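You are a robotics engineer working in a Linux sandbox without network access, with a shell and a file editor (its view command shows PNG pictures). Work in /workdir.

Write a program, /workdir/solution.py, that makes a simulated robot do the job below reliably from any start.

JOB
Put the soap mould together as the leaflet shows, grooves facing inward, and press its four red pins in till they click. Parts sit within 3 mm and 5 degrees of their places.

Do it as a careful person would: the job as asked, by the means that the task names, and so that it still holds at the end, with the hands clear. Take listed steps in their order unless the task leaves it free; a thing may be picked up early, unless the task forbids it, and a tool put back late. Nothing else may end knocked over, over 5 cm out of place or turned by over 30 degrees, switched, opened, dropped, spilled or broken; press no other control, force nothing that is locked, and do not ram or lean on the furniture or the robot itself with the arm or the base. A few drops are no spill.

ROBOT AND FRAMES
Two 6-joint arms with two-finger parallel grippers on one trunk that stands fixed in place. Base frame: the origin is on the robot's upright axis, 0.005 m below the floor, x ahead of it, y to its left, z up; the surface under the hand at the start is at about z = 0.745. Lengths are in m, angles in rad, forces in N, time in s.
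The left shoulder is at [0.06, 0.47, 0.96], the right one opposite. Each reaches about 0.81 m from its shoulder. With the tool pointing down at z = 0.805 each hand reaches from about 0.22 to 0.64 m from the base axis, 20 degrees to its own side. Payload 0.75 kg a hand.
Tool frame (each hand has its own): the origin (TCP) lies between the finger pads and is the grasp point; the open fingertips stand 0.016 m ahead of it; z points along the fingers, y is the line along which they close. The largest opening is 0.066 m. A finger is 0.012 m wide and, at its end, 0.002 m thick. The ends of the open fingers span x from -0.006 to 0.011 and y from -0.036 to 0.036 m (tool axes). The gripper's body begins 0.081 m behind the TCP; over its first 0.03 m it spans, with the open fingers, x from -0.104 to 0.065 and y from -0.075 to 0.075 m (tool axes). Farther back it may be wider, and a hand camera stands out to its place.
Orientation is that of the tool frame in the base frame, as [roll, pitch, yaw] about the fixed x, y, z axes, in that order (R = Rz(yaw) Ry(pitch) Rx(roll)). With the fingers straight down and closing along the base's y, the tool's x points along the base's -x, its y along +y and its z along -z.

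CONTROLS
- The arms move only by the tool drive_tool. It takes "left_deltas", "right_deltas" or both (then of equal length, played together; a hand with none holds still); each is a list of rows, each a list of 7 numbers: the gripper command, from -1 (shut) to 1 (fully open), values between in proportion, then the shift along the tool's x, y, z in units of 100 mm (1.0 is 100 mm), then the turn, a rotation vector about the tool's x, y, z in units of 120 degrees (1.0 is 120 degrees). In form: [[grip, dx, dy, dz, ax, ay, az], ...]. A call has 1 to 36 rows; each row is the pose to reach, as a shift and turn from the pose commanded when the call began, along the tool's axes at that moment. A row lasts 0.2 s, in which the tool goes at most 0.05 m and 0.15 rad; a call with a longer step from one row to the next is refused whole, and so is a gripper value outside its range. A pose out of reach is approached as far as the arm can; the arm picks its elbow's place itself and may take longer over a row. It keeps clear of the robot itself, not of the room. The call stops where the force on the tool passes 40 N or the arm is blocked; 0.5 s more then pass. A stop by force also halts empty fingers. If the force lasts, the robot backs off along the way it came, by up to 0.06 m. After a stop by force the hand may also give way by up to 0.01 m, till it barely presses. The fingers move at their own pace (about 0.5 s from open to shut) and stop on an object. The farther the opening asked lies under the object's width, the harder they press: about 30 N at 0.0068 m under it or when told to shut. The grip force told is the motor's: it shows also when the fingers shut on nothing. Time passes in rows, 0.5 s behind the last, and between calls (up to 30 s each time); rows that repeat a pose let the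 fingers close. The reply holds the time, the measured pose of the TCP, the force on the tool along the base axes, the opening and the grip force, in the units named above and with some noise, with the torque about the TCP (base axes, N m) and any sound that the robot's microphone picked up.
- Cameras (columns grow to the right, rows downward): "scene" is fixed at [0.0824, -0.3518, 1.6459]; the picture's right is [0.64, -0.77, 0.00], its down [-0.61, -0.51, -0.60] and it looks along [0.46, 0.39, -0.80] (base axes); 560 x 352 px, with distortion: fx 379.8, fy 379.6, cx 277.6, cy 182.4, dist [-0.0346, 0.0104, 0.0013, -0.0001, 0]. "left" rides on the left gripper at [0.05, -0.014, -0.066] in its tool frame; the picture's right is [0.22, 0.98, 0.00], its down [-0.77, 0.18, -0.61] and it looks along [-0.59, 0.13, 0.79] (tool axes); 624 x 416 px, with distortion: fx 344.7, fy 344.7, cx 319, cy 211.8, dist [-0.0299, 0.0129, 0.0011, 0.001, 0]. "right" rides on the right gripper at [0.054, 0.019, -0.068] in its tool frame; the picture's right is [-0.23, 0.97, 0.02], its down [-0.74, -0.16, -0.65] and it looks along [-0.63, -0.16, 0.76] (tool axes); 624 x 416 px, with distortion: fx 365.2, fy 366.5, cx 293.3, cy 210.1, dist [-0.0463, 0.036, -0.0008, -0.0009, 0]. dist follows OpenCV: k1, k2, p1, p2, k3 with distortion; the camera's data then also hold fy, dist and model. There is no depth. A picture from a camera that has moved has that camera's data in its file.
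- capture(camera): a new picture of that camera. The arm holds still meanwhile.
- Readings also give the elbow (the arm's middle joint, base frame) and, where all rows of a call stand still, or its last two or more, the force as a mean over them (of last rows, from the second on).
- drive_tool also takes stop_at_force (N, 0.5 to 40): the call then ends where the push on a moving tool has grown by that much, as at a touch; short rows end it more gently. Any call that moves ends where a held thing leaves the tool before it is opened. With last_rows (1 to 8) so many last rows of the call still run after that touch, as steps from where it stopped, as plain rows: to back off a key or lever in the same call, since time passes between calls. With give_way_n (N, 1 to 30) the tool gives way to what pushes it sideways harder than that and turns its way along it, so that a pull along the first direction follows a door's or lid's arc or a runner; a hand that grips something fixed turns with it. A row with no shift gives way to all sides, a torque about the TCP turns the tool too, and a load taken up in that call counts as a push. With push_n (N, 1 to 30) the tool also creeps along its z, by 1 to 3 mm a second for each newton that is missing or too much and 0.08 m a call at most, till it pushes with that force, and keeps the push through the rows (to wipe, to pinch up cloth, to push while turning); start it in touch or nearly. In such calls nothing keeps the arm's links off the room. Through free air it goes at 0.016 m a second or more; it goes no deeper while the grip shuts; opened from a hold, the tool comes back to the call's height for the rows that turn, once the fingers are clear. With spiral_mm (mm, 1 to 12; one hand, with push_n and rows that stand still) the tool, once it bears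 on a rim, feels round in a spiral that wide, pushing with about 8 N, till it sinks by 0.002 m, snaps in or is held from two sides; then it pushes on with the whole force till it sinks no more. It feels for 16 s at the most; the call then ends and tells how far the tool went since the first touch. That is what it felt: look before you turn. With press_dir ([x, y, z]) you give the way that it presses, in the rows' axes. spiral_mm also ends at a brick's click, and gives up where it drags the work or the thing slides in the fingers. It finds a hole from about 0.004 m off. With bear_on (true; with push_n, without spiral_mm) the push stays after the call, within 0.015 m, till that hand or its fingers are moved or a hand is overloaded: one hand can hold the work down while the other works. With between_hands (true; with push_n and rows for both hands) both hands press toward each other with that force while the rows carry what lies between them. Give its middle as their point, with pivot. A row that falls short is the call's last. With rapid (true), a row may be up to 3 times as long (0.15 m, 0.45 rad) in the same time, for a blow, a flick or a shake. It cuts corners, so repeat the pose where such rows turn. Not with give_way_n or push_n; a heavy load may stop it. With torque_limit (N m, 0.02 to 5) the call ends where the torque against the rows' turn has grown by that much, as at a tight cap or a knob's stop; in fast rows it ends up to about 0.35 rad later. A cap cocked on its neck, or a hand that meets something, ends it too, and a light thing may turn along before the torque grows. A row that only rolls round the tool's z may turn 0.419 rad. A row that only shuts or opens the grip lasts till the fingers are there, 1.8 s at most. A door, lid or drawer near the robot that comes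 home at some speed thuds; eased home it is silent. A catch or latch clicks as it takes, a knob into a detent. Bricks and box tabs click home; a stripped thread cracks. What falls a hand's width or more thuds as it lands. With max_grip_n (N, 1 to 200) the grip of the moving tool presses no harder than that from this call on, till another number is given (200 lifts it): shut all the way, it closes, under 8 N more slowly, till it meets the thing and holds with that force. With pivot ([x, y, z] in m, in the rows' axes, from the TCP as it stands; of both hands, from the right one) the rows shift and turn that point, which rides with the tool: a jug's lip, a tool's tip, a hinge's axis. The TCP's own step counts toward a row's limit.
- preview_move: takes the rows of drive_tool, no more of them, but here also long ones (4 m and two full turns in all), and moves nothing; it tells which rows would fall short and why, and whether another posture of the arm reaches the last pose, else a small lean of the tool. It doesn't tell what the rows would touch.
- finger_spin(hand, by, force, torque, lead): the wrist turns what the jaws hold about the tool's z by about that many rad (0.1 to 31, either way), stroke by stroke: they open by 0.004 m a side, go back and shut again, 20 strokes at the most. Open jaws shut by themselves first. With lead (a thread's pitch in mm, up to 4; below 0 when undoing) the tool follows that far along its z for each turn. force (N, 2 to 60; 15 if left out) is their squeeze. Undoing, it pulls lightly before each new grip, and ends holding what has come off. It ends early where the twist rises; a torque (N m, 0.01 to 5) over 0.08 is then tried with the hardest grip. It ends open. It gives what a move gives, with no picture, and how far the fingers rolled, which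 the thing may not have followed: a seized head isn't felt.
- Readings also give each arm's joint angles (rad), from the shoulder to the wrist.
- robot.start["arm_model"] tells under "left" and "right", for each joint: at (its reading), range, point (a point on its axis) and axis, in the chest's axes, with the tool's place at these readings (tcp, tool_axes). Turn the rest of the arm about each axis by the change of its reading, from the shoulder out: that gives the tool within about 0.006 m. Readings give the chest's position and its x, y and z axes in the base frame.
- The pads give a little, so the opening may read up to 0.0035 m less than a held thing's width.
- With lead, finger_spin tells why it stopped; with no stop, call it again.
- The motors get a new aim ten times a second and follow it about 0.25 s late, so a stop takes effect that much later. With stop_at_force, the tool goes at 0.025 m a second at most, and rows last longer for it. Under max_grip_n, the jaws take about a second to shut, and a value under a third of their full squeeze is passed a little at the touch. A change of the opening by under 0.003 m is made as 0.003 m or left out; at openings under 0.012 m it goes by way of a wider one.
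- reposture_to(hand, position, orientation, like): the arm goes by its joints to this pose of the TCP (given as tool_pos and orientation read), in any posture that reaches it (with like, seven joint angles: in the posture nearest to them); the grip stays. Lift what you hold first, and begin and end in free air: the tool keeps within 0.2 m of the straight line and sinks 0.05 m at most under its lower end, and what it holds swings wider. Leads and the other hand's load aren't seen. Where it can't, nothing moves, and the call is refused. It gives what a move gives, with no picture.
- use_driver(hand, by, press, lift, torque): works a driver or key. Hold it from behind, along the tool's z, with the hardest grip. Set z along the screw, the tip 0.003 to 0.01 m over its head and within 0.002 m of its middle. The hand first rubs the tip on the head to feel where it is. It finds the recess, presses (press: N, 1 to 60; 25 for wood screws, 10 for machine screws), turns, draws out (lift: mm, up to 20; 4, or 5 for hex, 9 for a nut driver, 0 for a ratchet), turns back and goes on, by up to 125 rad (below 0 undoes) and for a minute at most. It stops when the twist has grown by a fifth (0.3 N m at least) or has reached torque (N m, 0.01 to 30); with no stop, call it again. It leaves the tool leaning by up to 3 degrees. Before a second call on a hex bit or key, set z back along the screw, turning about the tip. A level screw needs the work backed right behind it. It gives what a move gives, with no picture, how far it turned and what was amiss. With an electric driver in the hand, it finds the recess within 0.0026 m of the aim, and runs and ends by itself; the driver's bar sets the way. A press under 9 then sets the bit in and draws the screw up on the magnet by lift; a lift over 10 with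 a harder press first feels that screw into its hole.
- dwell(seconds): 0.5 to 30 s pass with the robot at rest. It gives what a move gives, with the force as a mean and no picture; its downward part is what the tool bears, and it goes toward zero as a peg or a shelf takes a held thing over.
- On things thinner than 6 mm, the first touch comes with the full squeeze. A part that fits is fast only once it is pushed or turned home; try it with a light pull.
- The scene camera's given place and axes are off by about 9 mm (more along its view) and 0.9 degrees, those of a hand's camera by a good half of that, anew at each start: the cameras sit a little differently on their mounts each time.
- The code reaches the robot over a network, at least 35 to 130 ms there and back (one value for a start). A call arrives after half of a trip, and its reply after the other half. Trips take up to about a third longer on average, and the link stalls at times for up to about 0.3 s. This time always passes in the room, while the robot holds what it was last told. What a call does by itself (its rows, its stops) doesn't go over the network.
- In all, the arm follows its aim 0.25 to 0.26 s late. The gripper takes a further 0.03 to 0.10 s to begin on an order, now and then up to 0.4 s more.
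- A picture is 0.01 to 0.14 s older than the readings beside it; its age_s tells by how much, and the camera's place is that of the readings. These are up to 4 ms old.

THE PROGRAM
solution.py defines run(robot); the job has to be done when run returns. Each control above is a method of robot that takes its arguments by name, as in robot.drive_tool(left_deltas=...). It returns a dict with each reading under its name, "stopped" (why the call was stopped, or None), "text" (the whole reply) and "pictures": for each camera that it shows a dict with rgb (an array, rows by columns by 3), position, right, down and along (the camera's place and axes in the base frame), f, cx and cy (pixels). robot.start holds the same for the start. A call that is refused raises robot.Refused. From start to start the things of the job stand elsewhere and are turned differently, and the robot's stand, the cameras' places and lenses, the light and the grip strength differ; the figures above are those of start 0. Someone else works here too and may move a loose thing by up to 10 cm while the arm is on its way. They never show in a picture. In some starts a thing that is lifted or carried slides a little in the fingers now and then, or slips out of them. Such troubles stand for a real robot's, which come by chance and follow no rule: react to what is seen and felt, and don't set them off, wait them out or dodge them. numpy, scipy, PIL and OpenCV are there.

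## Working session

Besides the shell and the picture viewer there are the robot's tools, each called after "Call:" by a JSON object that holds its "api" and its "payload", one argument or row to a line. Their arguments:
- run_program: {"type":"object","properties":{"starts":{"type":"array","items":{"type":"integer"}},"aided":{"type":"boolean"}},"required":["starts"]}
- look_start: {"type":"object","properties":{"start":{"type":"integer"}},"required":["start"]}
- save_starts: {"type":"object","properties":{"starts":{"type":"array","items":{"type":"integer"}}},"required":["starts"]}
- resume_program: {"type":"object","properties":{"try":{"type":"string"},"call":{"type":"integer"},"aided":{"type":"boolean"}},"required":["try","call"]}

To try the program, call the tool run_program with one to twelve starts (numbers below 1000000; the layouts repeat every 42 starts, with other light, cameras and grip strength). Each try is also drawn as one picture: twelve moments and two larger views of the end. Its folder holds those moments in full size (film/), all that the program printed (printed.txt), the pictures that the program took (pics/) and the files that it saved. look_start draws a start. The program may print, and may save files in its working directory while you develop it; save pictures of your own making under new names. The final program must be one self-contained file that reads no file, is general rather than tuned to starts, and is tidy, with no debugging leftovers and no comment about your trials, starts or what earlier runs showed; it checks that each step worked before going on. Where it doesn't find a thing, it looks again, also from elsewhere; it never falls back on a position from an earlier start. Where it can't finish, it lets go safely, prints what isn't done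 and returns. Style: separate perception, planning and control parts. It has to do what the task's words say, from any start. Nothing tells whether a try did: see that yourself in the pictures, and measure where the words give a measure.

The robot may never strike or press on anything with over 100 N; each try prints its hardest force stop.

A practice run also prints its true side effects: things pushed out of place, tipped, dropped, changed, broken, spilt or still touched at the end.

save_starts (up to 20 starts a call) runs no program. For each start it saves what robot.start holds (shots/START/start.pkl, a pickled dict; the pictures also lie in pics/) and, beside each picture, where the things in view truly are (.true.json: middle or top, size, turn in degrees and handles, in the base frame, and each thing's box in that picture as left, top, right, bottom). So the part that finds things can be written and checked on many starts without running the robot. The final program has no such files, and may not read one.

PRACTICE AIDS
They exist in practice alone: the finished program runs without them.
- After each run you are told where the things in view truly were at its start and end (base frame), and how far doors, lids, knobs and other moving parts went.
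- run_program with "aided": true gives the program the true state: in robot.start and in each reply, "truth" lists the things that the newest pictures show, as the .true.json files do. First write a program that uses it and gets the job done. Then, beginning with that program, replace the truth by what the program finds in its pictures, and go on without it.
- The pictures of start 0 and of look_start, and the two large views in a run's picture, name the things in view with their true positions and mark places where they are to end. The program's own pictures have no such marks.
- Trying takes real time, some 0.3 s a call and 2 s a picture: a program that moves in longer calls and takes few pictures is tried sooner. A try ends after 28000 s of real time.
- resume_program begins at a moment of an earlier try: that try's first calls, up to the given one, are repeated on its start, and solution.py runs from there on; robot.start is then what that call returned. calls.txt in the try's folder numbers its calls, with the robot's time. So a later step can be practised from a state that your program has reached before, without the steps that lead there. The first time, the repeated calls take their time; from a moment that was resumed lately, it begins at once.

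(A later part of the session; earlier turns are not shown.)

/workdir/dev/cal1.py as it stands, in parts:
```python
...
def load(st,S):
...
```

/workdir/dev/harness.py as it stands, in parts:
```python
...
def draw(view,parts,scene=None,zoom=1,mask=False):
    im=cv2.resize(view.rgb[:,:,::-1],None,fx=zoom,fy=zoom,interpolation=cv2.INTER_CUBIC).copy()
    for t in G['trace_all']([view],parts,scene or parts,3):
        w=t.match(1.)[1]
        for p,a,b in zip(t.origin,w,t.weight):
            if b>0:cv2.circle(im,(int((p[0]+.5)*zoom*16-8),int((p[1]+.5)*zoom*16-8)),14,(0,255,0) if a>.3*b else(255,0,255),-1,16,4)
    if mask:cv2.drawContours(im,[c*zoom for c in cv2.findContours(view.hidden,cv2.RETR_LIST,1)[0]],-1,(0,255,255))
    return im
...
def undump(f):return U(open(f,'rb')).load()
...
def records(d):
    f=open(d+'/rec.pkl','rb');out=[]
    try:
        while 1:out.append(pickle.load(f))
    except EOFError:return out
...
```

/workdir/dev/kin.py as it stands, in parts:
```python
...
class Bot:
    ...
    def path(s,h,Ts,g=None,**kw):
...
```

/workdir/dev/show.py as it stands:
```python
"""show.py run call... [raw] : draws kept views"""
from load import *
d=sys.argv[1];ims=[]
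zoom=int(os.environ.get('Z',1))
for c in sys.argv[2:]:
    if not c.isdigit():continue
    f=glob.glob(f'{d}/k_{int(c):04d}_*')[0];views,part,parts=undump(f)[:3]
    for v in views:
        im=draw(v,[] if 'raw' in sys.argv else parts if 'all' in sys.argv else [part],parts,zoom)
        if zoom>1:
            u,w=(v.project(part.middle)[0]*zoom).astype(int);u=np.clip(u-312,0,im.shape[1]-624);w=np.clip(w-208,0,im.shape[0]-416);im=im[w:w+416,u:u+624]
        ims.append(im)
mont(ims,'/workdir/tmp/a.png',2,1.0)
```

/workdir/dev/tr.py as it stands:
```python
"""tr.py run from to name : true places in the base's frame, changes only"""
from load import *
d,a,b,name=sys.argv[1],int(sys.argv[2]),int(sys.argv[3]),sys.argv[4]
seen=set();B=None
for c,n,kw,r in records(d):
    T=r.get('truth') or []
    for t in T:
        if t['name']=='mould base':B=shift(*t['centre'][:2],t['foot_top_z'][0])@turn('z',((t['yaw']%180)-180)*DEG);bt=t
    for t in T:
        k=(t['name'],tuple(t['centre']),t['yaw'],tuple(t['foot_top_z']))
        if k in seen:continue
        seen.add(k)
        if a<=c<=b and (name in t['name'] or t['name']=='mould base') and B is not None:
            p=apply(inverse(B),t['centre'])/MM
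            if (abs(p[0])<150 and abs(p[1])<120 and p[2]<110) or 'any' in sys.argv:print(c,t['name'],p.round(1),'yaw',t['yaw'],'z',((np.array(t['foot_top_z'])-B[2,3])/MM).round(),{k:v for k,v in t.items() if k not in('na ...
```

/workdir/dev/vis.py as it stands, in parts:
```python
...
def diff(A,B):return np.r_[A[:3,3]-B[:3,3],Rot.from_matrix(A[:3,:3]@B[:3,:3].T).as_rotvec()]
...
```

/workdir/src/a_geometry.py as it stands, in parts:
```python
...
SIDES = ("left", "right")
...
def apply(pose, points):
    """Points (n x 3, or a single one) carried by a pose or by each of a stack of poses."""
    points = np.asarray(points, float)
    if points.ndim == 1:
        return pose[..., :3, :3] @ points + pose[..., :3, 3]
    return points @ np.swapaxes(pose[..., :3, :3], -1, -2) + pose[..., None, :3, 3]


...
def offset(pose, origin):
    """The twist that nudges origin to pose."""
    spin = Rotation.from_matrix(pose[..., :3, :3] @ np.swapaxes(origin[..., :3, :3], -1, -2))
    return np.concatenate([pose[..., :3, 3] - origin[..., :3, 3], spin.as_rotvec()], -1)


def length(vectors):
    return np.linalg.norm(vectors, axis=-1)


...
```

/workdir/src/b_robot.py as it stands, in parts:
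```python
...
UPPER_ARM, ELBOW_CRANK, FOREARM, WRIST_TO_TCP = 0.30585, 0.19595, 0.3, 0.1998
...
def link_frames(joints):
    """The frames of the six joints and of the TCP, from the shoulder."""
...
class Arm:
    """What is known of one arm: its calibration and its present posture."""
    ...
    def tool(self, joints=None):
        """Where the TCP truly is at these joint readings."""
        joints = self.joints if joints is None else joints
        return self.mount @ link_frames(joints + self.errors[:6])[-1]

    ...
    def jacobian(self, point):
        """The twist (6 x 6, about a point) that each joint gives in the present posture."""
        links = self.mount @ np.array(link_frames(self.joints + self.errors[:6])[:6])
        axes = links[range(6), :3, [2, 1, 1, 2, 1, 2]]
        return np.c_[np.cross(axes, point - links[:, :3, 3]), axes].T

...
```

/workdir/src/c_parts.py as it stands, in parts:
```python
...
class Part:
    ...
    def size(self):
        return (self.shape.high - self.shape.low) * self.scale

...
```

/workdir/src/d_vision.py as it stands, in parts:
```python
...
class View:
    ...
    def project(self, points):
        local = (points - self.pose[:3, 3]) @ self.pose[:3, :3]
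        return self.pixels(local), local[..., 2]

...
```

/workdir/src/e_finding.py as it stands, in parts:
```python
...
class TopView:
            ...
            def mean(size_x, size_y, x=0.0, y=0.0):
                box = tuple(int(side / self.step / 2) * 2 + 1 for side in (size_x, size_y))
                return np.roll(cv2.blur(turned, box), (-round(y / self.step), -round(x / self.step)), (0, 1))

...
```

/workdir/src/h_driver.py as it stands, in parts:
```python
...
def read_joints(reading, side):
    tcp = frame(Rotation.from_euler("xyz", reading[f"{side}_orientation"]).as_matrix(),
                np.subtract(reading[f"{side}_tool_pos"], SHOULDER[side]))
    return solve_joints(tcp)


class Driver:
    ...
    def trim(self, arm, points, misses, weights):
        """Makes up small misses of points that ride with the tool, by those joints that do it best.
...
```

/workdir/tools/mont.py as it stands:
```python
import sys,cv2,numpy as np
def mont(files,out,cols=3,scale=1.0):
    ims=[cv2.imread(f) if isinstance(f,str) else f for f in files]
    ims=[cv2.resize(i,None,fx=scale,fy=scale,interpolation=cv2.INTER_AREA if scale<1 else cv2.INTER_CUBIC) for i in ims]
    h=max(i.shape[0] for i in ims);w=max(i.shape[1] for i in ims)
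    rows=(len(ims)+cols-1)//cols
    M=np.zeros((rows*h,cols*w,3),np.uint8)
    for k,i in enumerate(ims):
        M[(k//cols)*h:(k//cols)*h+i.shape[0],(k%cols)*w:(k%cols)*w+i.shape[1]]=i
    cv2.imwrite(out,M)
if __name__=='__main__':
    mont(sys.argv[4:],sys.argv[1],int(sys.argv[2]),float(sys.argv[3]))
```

View /workdir/tmp/a.png

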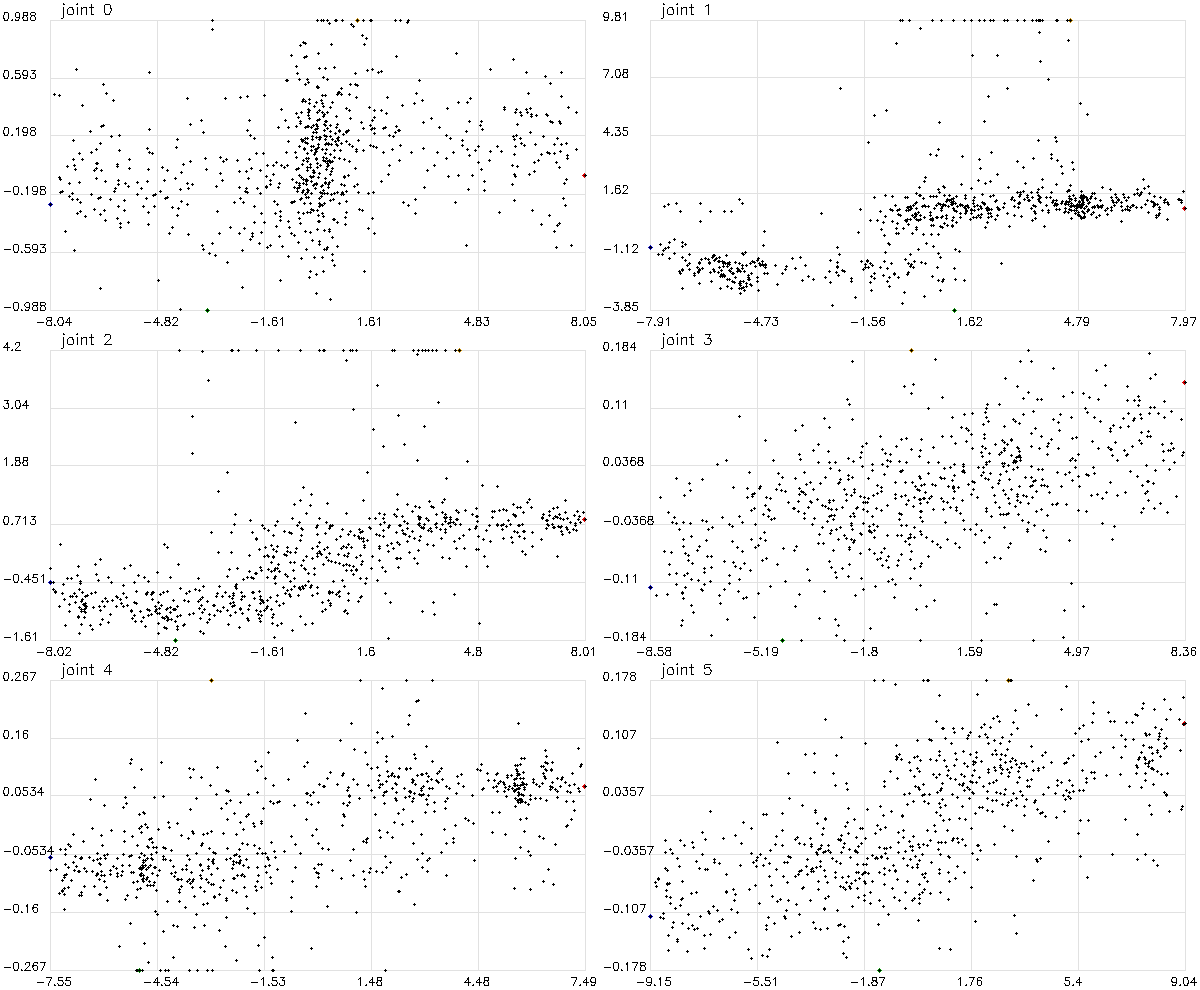

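```bash
cd /workdir; export OPENBLAS_NUM_THREADS=1
cat > dev/t3.py <<'E'
from load import *
import re
D=pickle.load(open('tmp/D.pkl','rb'));trim={}
for s in (0,7,12):
    for l in open(f'runs/012_start{s}/notes.txt'):
        if ' trim ' in l:trim[s,int(l.split()[0])]=np.array([x.split() for x in re.findall(r'\[(.*?)\]',l)],float)
rows=[];last={}
for st,c,s,q,dq,lead,tau,op in D:
    p=last.get((st,s));last[st,s]=lead,tau
    if (st,c) in trim and tau[1]<2 and p[1][1]<2:
        r=link_frames(q)[3][:3,3];rows.append((trim[st,c][0],dq*1e3,(lead+dq-p[0])*1e3,p[1],np.hypot(*r[:2]),0.01<op<.016,tau))
ch,dq,dc,t0,r,w,t1=map(np.array,zip(*rows));print(len(r),'now rms',np.sqrt(((dq-ch)**2).mean(0)))
for j in range(6):
    def f(p):
        x=t0[:,j]*p[0]+dc[:,j];return np.maximum(x-p[1]-p[3]*w,0)+np.minimum(x+p[2]+p[4]*(r-.5)+p[5]*w,0)-dq[:,j]
    s=least_squares(lambda p:np.r_[f(p),.1*p[3:]*[1,.1,1]],[[8,8,5,20,20,20][j],[4,10,3,2,2,1][j],[4,20,3,2,2,1][j],0,0,0]);print(j,s.x,np.sqrt((f(s.x)**2).mean()).round(2))
up=np.array([(np.hypot(*link_frames(e[3])[3][:2,3]),.01<e[7]<.016,e[6][1],e[0]) for e in D if -.25<e[4][1]<-.03]);A=np.c_[np.ones(len(up)),up[:,:2]];x=np.linalg.lstsq(A,up[:,2])[0];print('up',x,(A@x-up[:,2]).std())
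for st in (0,7,12):
  for s in SIDES:
    dn=np.array([(np.hypot(*link_frames(e[3])[3][:2,3])-.5,.01<e[7]<.016,e[6][1]) for e in D if .01<e[4][1] and e[6][1]<2.2 and e[0]==st and e[2]==s]);A=np.c_[np.ones(len(dn)),dn[:,:2]];x=np.linalg.lstsq(A,dn[:,2])[0];print('down',st,s,x,(A@x-dn[:,2]).std().round(2))
E
python dev/t3.py
```

```text
164 now rms [1.74 5.36 4.01 4.93 5.6  5.35]
0 [-0.03  5.03  4.22 -0.    3.41 -1.81] 1.35
1 [11.32 15.45 24.72  7.96 66.95  7.21] 2.34
2 [ 5.39  4.88  4.45 -1.41 -9.25  3.65] 3.88
3 [21.68  2.28  2.92  0.37 10.36 -1.19] 4.71
4 [30.61  1.11  0.97  1.04 13.24  2.37] 5.66
5 [ 37.15   2.36   3.23   0.56 -12.51   0.67] 4.85
up [-0.02 -3.77 -0.51] 0.7102826144148325
down 0 left [ 1.18  2.62 -0.4 ] 0.32
down 0 right [ 1.2   2.33 -0.32] 0.29
down 7 left [ 1.3   2.43 -0.71] 0.26
down 7 right [1.2  2.31 0.38] 0.34
down 12 left [ 1.13  3.23 -0.18] 0.4
down 12 right [ 1.17  1.01 -0.03] 0.32
```

```bash
cd /workdir; export OPENBLAS_NUM_THREADS=1; cat > dev/t3.py <<'E'
from load import *
D=pickle.load(open('tmp/D.pkl','rb'))
seq={}
for st,c,s,q,dq,lead,tau,op in D:
    aim=q+tau*np.array([20,11.3,5.5,25,25,25])*1e-3*[0,1,1,1,1,1];aim[0]=q[0]+lead[0]
    C=link_frames(q+lead)[-1];A=link_frames(aim)[-1]
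    seq.setdefault((st,s),[]).append((c,C,offset(A,C)*1e3,tau[1]))
rows=[]
for k,v in seq.items():
    for a,b,c,d in zip(v,v[1:],v[2:],v[3:]):
        m=[offset(y[1],x[1])*1e3 for x,y in((a,b),(b,c),(c,d))]
        if max(x[3] for x in (a,b,c,d))<2:rows.append((m,[x[2] for x in(a,b,c,d)]))
M=np.array([r[0] for r in rows]);E=np.array([r[1] for r in rows]);dE=np.diff(E,axis=1);size=length(M[...,:3]);ang=length(M[...,3:])
for lo,hi in((0,.01),(.01,1),(1,1.6),(1.6,2.5),(2.5,4),(4,7),(7,15),(15,40),(40,100),(100,1000)):
    k=(size[:,2]>=lo)&(size[:,2]<hi);print(lo,hi,k.sum(),'ang',np.median(ang[k,2]).round(1),'rms',np.sqrt((dE[k,2]**2).mean(0)),'mad',1.48*np.median(np.abs(dE[k,2,3:])).round(1))
k=(size[:,1:]<8).all(1)&(size[:,1:]>.01).all(1);print(k.sum())
X=np.stack([M[k,2,3:].ravel(),M[k,1,3:].ravel(),dE[k,1,3:].ravel(),dE[k,0,3:].ravel()],1);y=dE[k,2,3:].ravel();x=np.linalg.lstsq(X,y)[0];print(x,y.std(),(X@x-y).std())
E
python dev/t3.py
```

```text
0 0.01 60 ang 0.0 rms [1.31 1.03 3.97 6.41 7.75 4.17] mad 4.8839999999999995
0.01 1 10 ang 5.3 rms [1.64 0.95 4.   7.46 9.87 4.47] mad 5.476
1 1.6 26 ang 8.0 rms [1.19 0.79 2.92 5.55 7.35 5.89] mad 7.696
1.6 2.5 28 ang 8.5 rms [1.38 1.17 4.03 7.41 8.38 3.35] mad 5.772
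2.5 4 52 ang 11.8 rms [1.1  0.79 2.68 4.89 6.09 3.88] mad 5.18
4 7 35 ang 11.9 rms [1.26 0.74 2.94 4.83 6.91 3.98] mad 5.624
7 15 50 ang 17.4 rms [1.45 1.12 4.38 7.36 9.16 4.08] mad 5.772
15 40 81 ang 17.0 rms [1.54 1.01 3.2  5.51 7.31 4.44] mad 5.328
40 100 76 ang 33.8 rms [ 1.58  1.35  6.09  9.16 11.29  5.27] mad 7.4
100 1000 148 ang 1274.1 rms [ 2.25  4.02  7.1  16.03 12.77 12.49] mad 12.136
86
[-0.17  0.14 -0.34 -0.28] 6.126778061274506 5.3951289980739
```

```bash
cd /workdir; export OPENBLAS_NUM_THREADS=1; Z=3 python dev/show.py runs/012_start7 302; cp tmp/a.png tmp/b.png;  Z=3 python dev/show.py runs/012_start0 294 307 382 378; python - <<'E'
import cv2,numpy as np
a=cv2.imread('/workdir/tmp/a.png');b=cv2.imread('/workdir/tmp/b.png');a[-416:,-624:]=b[:416,:624];cv2.imwrite('/workdir/tmp/a.png',a)
E
```

```text
(no output)
```

View /workdir/tmp/a.png

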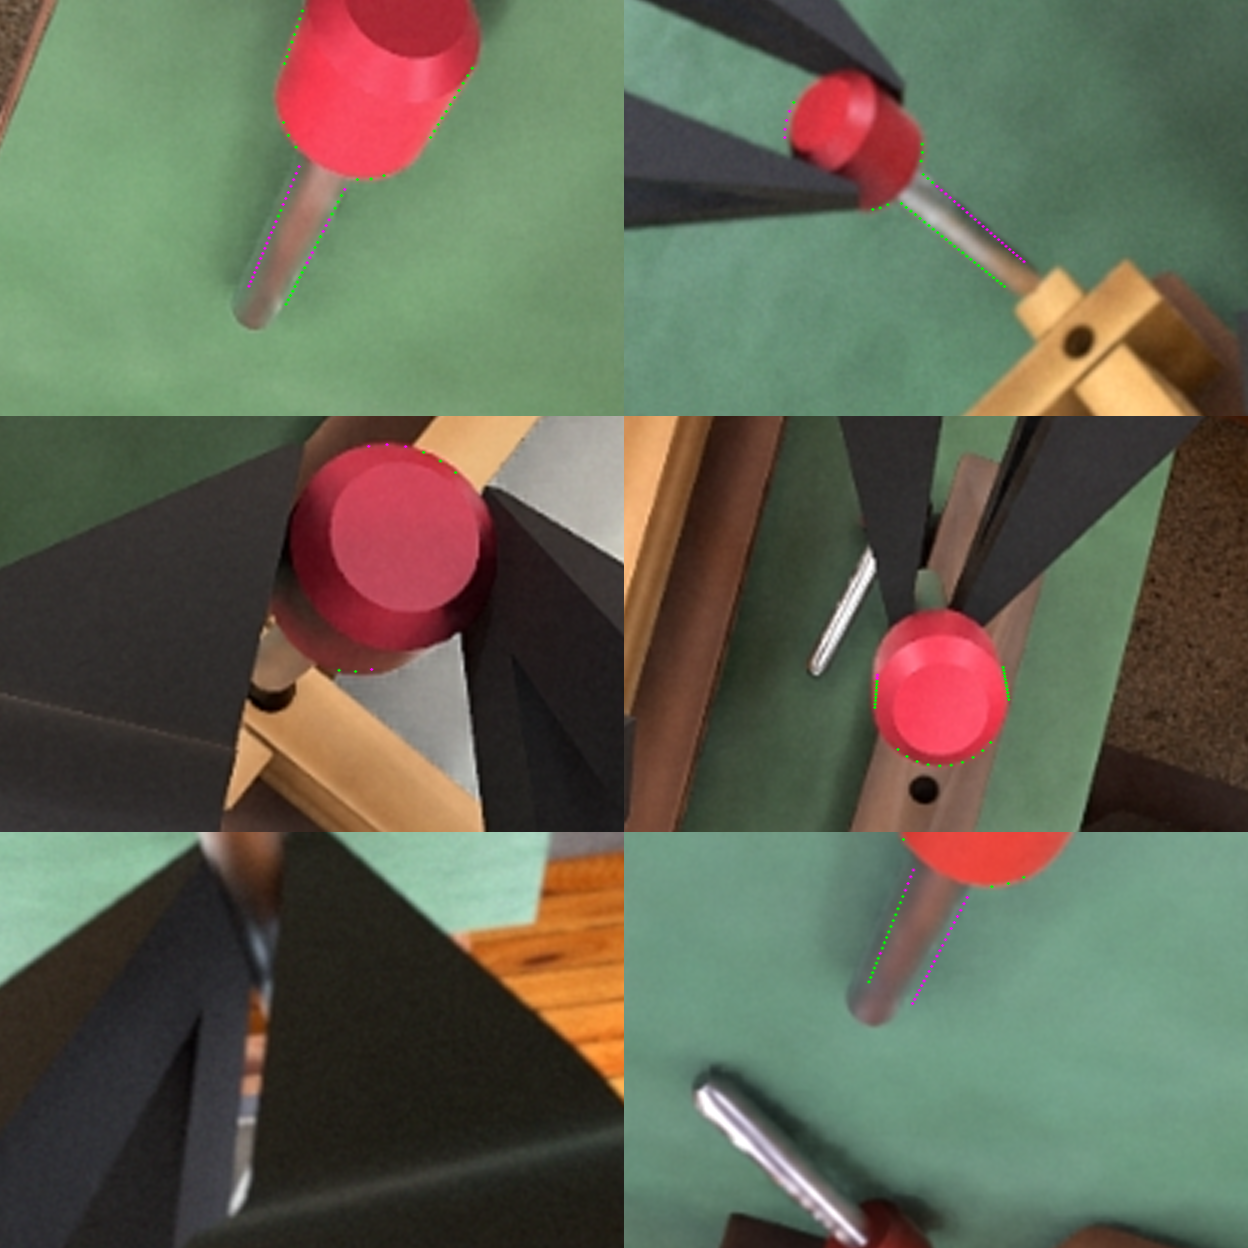

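```bash
cd /workdir; export OPENBLAS_NUM_THREADS=1; cat > dev/t1.py <<'E'
from load import *
ims=[]
def crop(c,i,x,y,z=5,over=False):
    views,part,parts=undump(glob.glob(f'runs/012_start0/k_{c:04d}_*')[0]);v=views[i]
    if x is None:x,y=v.project(apply(part.pose,y))[0].astype(int)
    im=draw(v,parts if over else [],parts,z);x=np.clip(x*z-312,0,624*z-624);y=np.clip(y*z-208,0,416*z-416);ims.append(im[y:y+416,x:x+624])
crop(648,0,490,150,4);crop(615,0,None,[-.0254,0,.01],2);crop(624,1,None,[0.0254,0,.01],2);crop(557,0,None,[-0.043,0,.03],3)
mont(ims,'tmp/a.png',2,1.0)
E
python dev/t1.py
```

```text
(no output)
```

View /workdir/tmp/a.png

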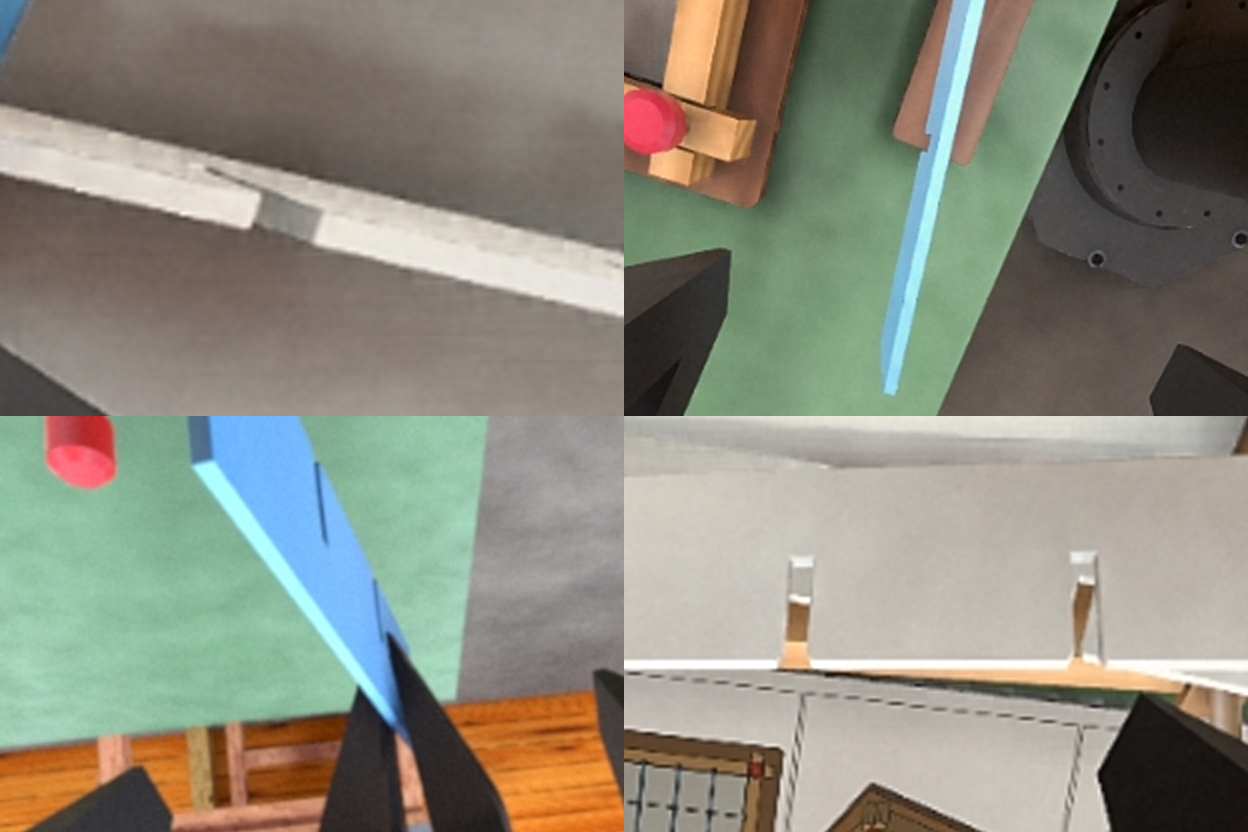

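```bash
cd /workdir; export OPENBLAS_NUM_THREADS=1; cat > dev/t3.py <<'E'
from load import *
for d in sorted(glob.glob('runs/01*')):
    prev={};D=[]
    for c,n,kw,r in records(d):
        if n!='drive_tool' or c>80:continue
        for s in SIDES:
            if s+'_deltas' in kw:
                a=Arm(s,np.eye(4),None);a.joints=read_joints(r,s);w=apply(a.tool(),[0,0,-WRIST_TO_TCP])
                tau=-a.jacobian(w).T@np.r_[r[s+'_ft_force'],r[s+'_wrist_torque']];rr=length(w[:2]-a.mount[:2,3])
                D.append(np.r_[rr,tau])
    D=np.array(D);dn=D[D[:,2]>0];up=D[D[:,2]<0]
    if len(D)>10:print(d,'down',np.median(dn[:,2]).round(2),np.median(dn[:,2]/dn[:,0]).round(2),'r',np.median(dn[:,0]).round(2),'up',np.median(up[:,2]/up[:,0]).round(2),'elbow',np.median(D[D[:,3]>0,3]).round(2),np.median(D[D[:,3]<0,3]).round(2),np.median(np.abs(D[:,4:]),0))
E
python dev/t3.py
```

```text
runs/010_start0 down 1.15 2.42 r 0.47 up -4.25 elbow 0.68 -0.79 [0.07 0.08 0.09]
runs/010_start1 down 1.05 2.22 r 0.47 up -4.39 elbow 0.74 -1.11 [0.06 0.08 0.07]
runs/011_start10 down 1.11 2.38 r 0.5 up -3.76 elbow 0.65 -0.95 [0.07 0.09 0.09]
runs/011_start11 down 1.08 2.38 r 0.5 up -3.97 elbow 0.84 -0.76 [0.06 0.07 0.08]
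runs/011_start13 down 1.04 2.19 r 0.53 up -4.4 elbow 0.61 -0.91 [0.07 0.08 0.08]
runs/011_start14 down 1.08 2.27 r 0.47 up -3.83 elbow 0.82 -0.88 [0.08 0.08 0.09]
runs/011_start16 down 1.11 2.17 r 0.48 up -4.25 elbow 0.6 -0.83 [0.05 0.09 0.1 ]
runs/011_start18 down 1.12 2.5 r 0.56 up -4.02 elbow 0.65 -0.87 [0.07 0.09 0.1 ]
runs/011_start2 down 1.02 2.28 r 0.5 up -4.05 elbow 0.68 -0.91 [0.07 0.09 0.08]
runs/011_start3 down 0.7 1.78 r 0.33 up -3.66 elbow 0.82 -1.17 [0.06 0.09 0.1 ]
runs/011_start5 down 1.24 2.37 r 0.57 up -4.0 elbow 0.77 -0.83 [0.08 0.09 0.11]
runs/011_start6 down 0.81 2.06 r 0.41 up -4.07 elbow 0.72 -0.92 [0.07 0.08 0.09]
runs/011_start7 down 1.06 2.52 r 0.47 up -4.13 elbow 0.75 -0.87 [0.06 0.09 0.08]
runs/011_start9 down 1.01 2.19 r 0.53 up -4.33 elbow 0.83 -0.87 [0.08 0.1  0.09]
runs/012_start0 down 1.08 2.29 r 0.54 up -3.94 elbow 0.68 -0.66 [0.07 0.07 0.09]
runs/012_start12 down 1.1 2.14 r 0.45 up -3.81 elbow 0.82 -0.68 [0.07 0.08 0.08]
runs/012_start7 down 1.21 2.7 r 0.45 up -4.04 elbow 0.74 -0.9 [0.06 0.09 0.09]
```

```bash
cd /workdir; export OPENBLAS_NUM_THREADS=1; python dev/tr.py runs/012_start0 0 712 'holder' any | grep holder; awk '$1>=661 && $1<=670' runs/012_start0/notes.txt | cut -c1-150; python - <<'E'
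import sys;sys.path.insert(0,'dev')
from load import *
for c,n,kw,r in records('runs/012_start0'):
    if 660<=c<=676:
        if n=='drive_tool':print(c,list(kw),r['right_tool_pos'],r['right_ft_force'],r['right_opening'])
        elif c in(661,670,674):print([(t['name'][:7],t['centre'],t['yaw'],t.get('tilt')) for t in r['truth'] if 'divider' in t['name'] and t['centre'][1]<-.15])
E
python dev/show.py runs/012_start0 661 670 712 610 all
```

```text
4 divider holder [271.9   7.5  10. ] yaw -105.0 z [ 0. 19.] 
492 divider holder [272.8  11.3  10. ] yaw -105.0 z [ 0. 19.] 
551 divider holder [273.8  10.3  10. ] yaw -105.0 z [ 0. 19.] 
608 divider holder [275.8  10.5  10. ] yaw -104.0 z [ 0. 19.] 
609 divider holder [275.8  10.5  10. ] yaw -105.0 z [ 0. 19.] 
668 divider holder [278.9   9.6  10. ] yaw -104.0 z [ 0. 19.] 
 661  672.2  relocate short divider 0.740 [-0.1 -2.8 -0.0 -0.4 -1.3 3.8]
 662  673.7   settle [-4.9 4.6 -6.4]
 663  674.5    trim [0.0 -14.8 0.0 20.9 46.2 -25.1] [0.2 0.3 3.1 24.4 38.3 -16.3] [-2.4 -58.0 -54.0 9.7 105.3 -29.9]
 663  674.5   settle [4.1 -0.7 -7.0]
 664  675.4    trim [0.0 -16.5 0.0 -5.4 4.2 -8.8] [-0.4 -14.8 0.4 -5.9 2.9 -7.3] [-2.0 -58.9 -56.7 6.9 105.1 -30.4]
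 664  675.4   settle [0.3 -0.3 -0.8]
 665  676.8   settle [-3.8 1.7 -0.0]
 666  677.5    trim [0.0 0.0 0.0 16.5 16.5 -11.2] [0.7 3.4 -2.3 18.0 12.8 -7.2] [-0.1 -44.9 -42.5 17.4 101.4 -38.1]
 666  677.5   settle [0.0 1.2 -1.0]
 667  678.4    trim [5.6 0.0 0.0 -23.9 8.8 16.3] [3.9 2.6 1.2 -22.2 13.0 10.4] [1.9 -47.6 -43.1 12.3 96.2 -28.7]
 668  679.8  grip 2.400 3.002 29.800
 670  682.0  hold 0.549 [-1.3 -0.2 5.3 -3.9 21.3 -0.5] 2.400
660 ['right_deltas'] [0.5013, -0.2632, 0.8463] [0.4, 1.5, 2.6] 0.0656
[('short d', [0.528, -0.282, 0.772], 165.0, 0), ('short d', [0.52, -0.31, 0.772], 165.0, 0), ('short d', [0.513, -0.338, 0.772], 165.0, 0), ('divider', [0.532, -0.268, 0.755], -105.0, 0)]
662 ['right_deltas'] [0.5024, -0.2692, 0.8112] [0.3, 1.6, 3.5] 0.0168
663 ['right_deltas'] [0.4936, -0.272, 0.8082] [5.2, 3.8, -3.3] 0.0168
664 ['right_deltas'] [0.4955, -0.2722, 0.8152] [5.3, 3.5, -4.7] 0.0168
665 ['right_deltas'] [0.4991, -0.271, 0.7869] [2.5, 0.7, 3.2] 0.0168
666 ['right_deltas'] [0.496, -0.2706, 0.785] [-0.3, -0.5, 1.4] 0.0168
667 ['right_deltas'] [0.4942, -0.2731, 0.7836] [-1.6, -1.9, 1.0] 0.0168
668 ['right_deltas'] [0.4942, -0.2731, 0.7838] [-4.1, -3.5, 1.7] 0.0024
669 ['right_deltas'] [0.4856, -0.2755, 0.8486] [-0.3, 1.2, -5.5] 0.0024
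[('short d', [0.518, -0.287, 0.837], 165.0, 2), ('short d', [0.52, -0.313, 0.772], 166.0, 0), ('short d', [0.513, -0.341, 0.772], 166.0, 0), ('divider', [0.531, -0.271, 0.755], -104.0, 0)]
671 ['right_deltas'] [0.3867, -0.1089, 0.9314] [-5.6, -7.0, -0.3] 0.0024
672 ['right_deltas'] [0.3791, -0.1002, 0.9336] [-4.2, -4.5, -1.3] 0.0024
673 ['left_deltas'] [0.3793, -0.0991, 0.9336] [-2.0, -3.2, 0.7] 0.0024
[('short d', [0.52, -0.313, 0.772], 166.0, 0), ('short d', [0.513, -0.341, 0.772], 166.0, 0)]
676 ['left_deltas'] [0.3793, -0.0991, 0.9336] [-1.7, -3.0, 0.0] 0.0024
```

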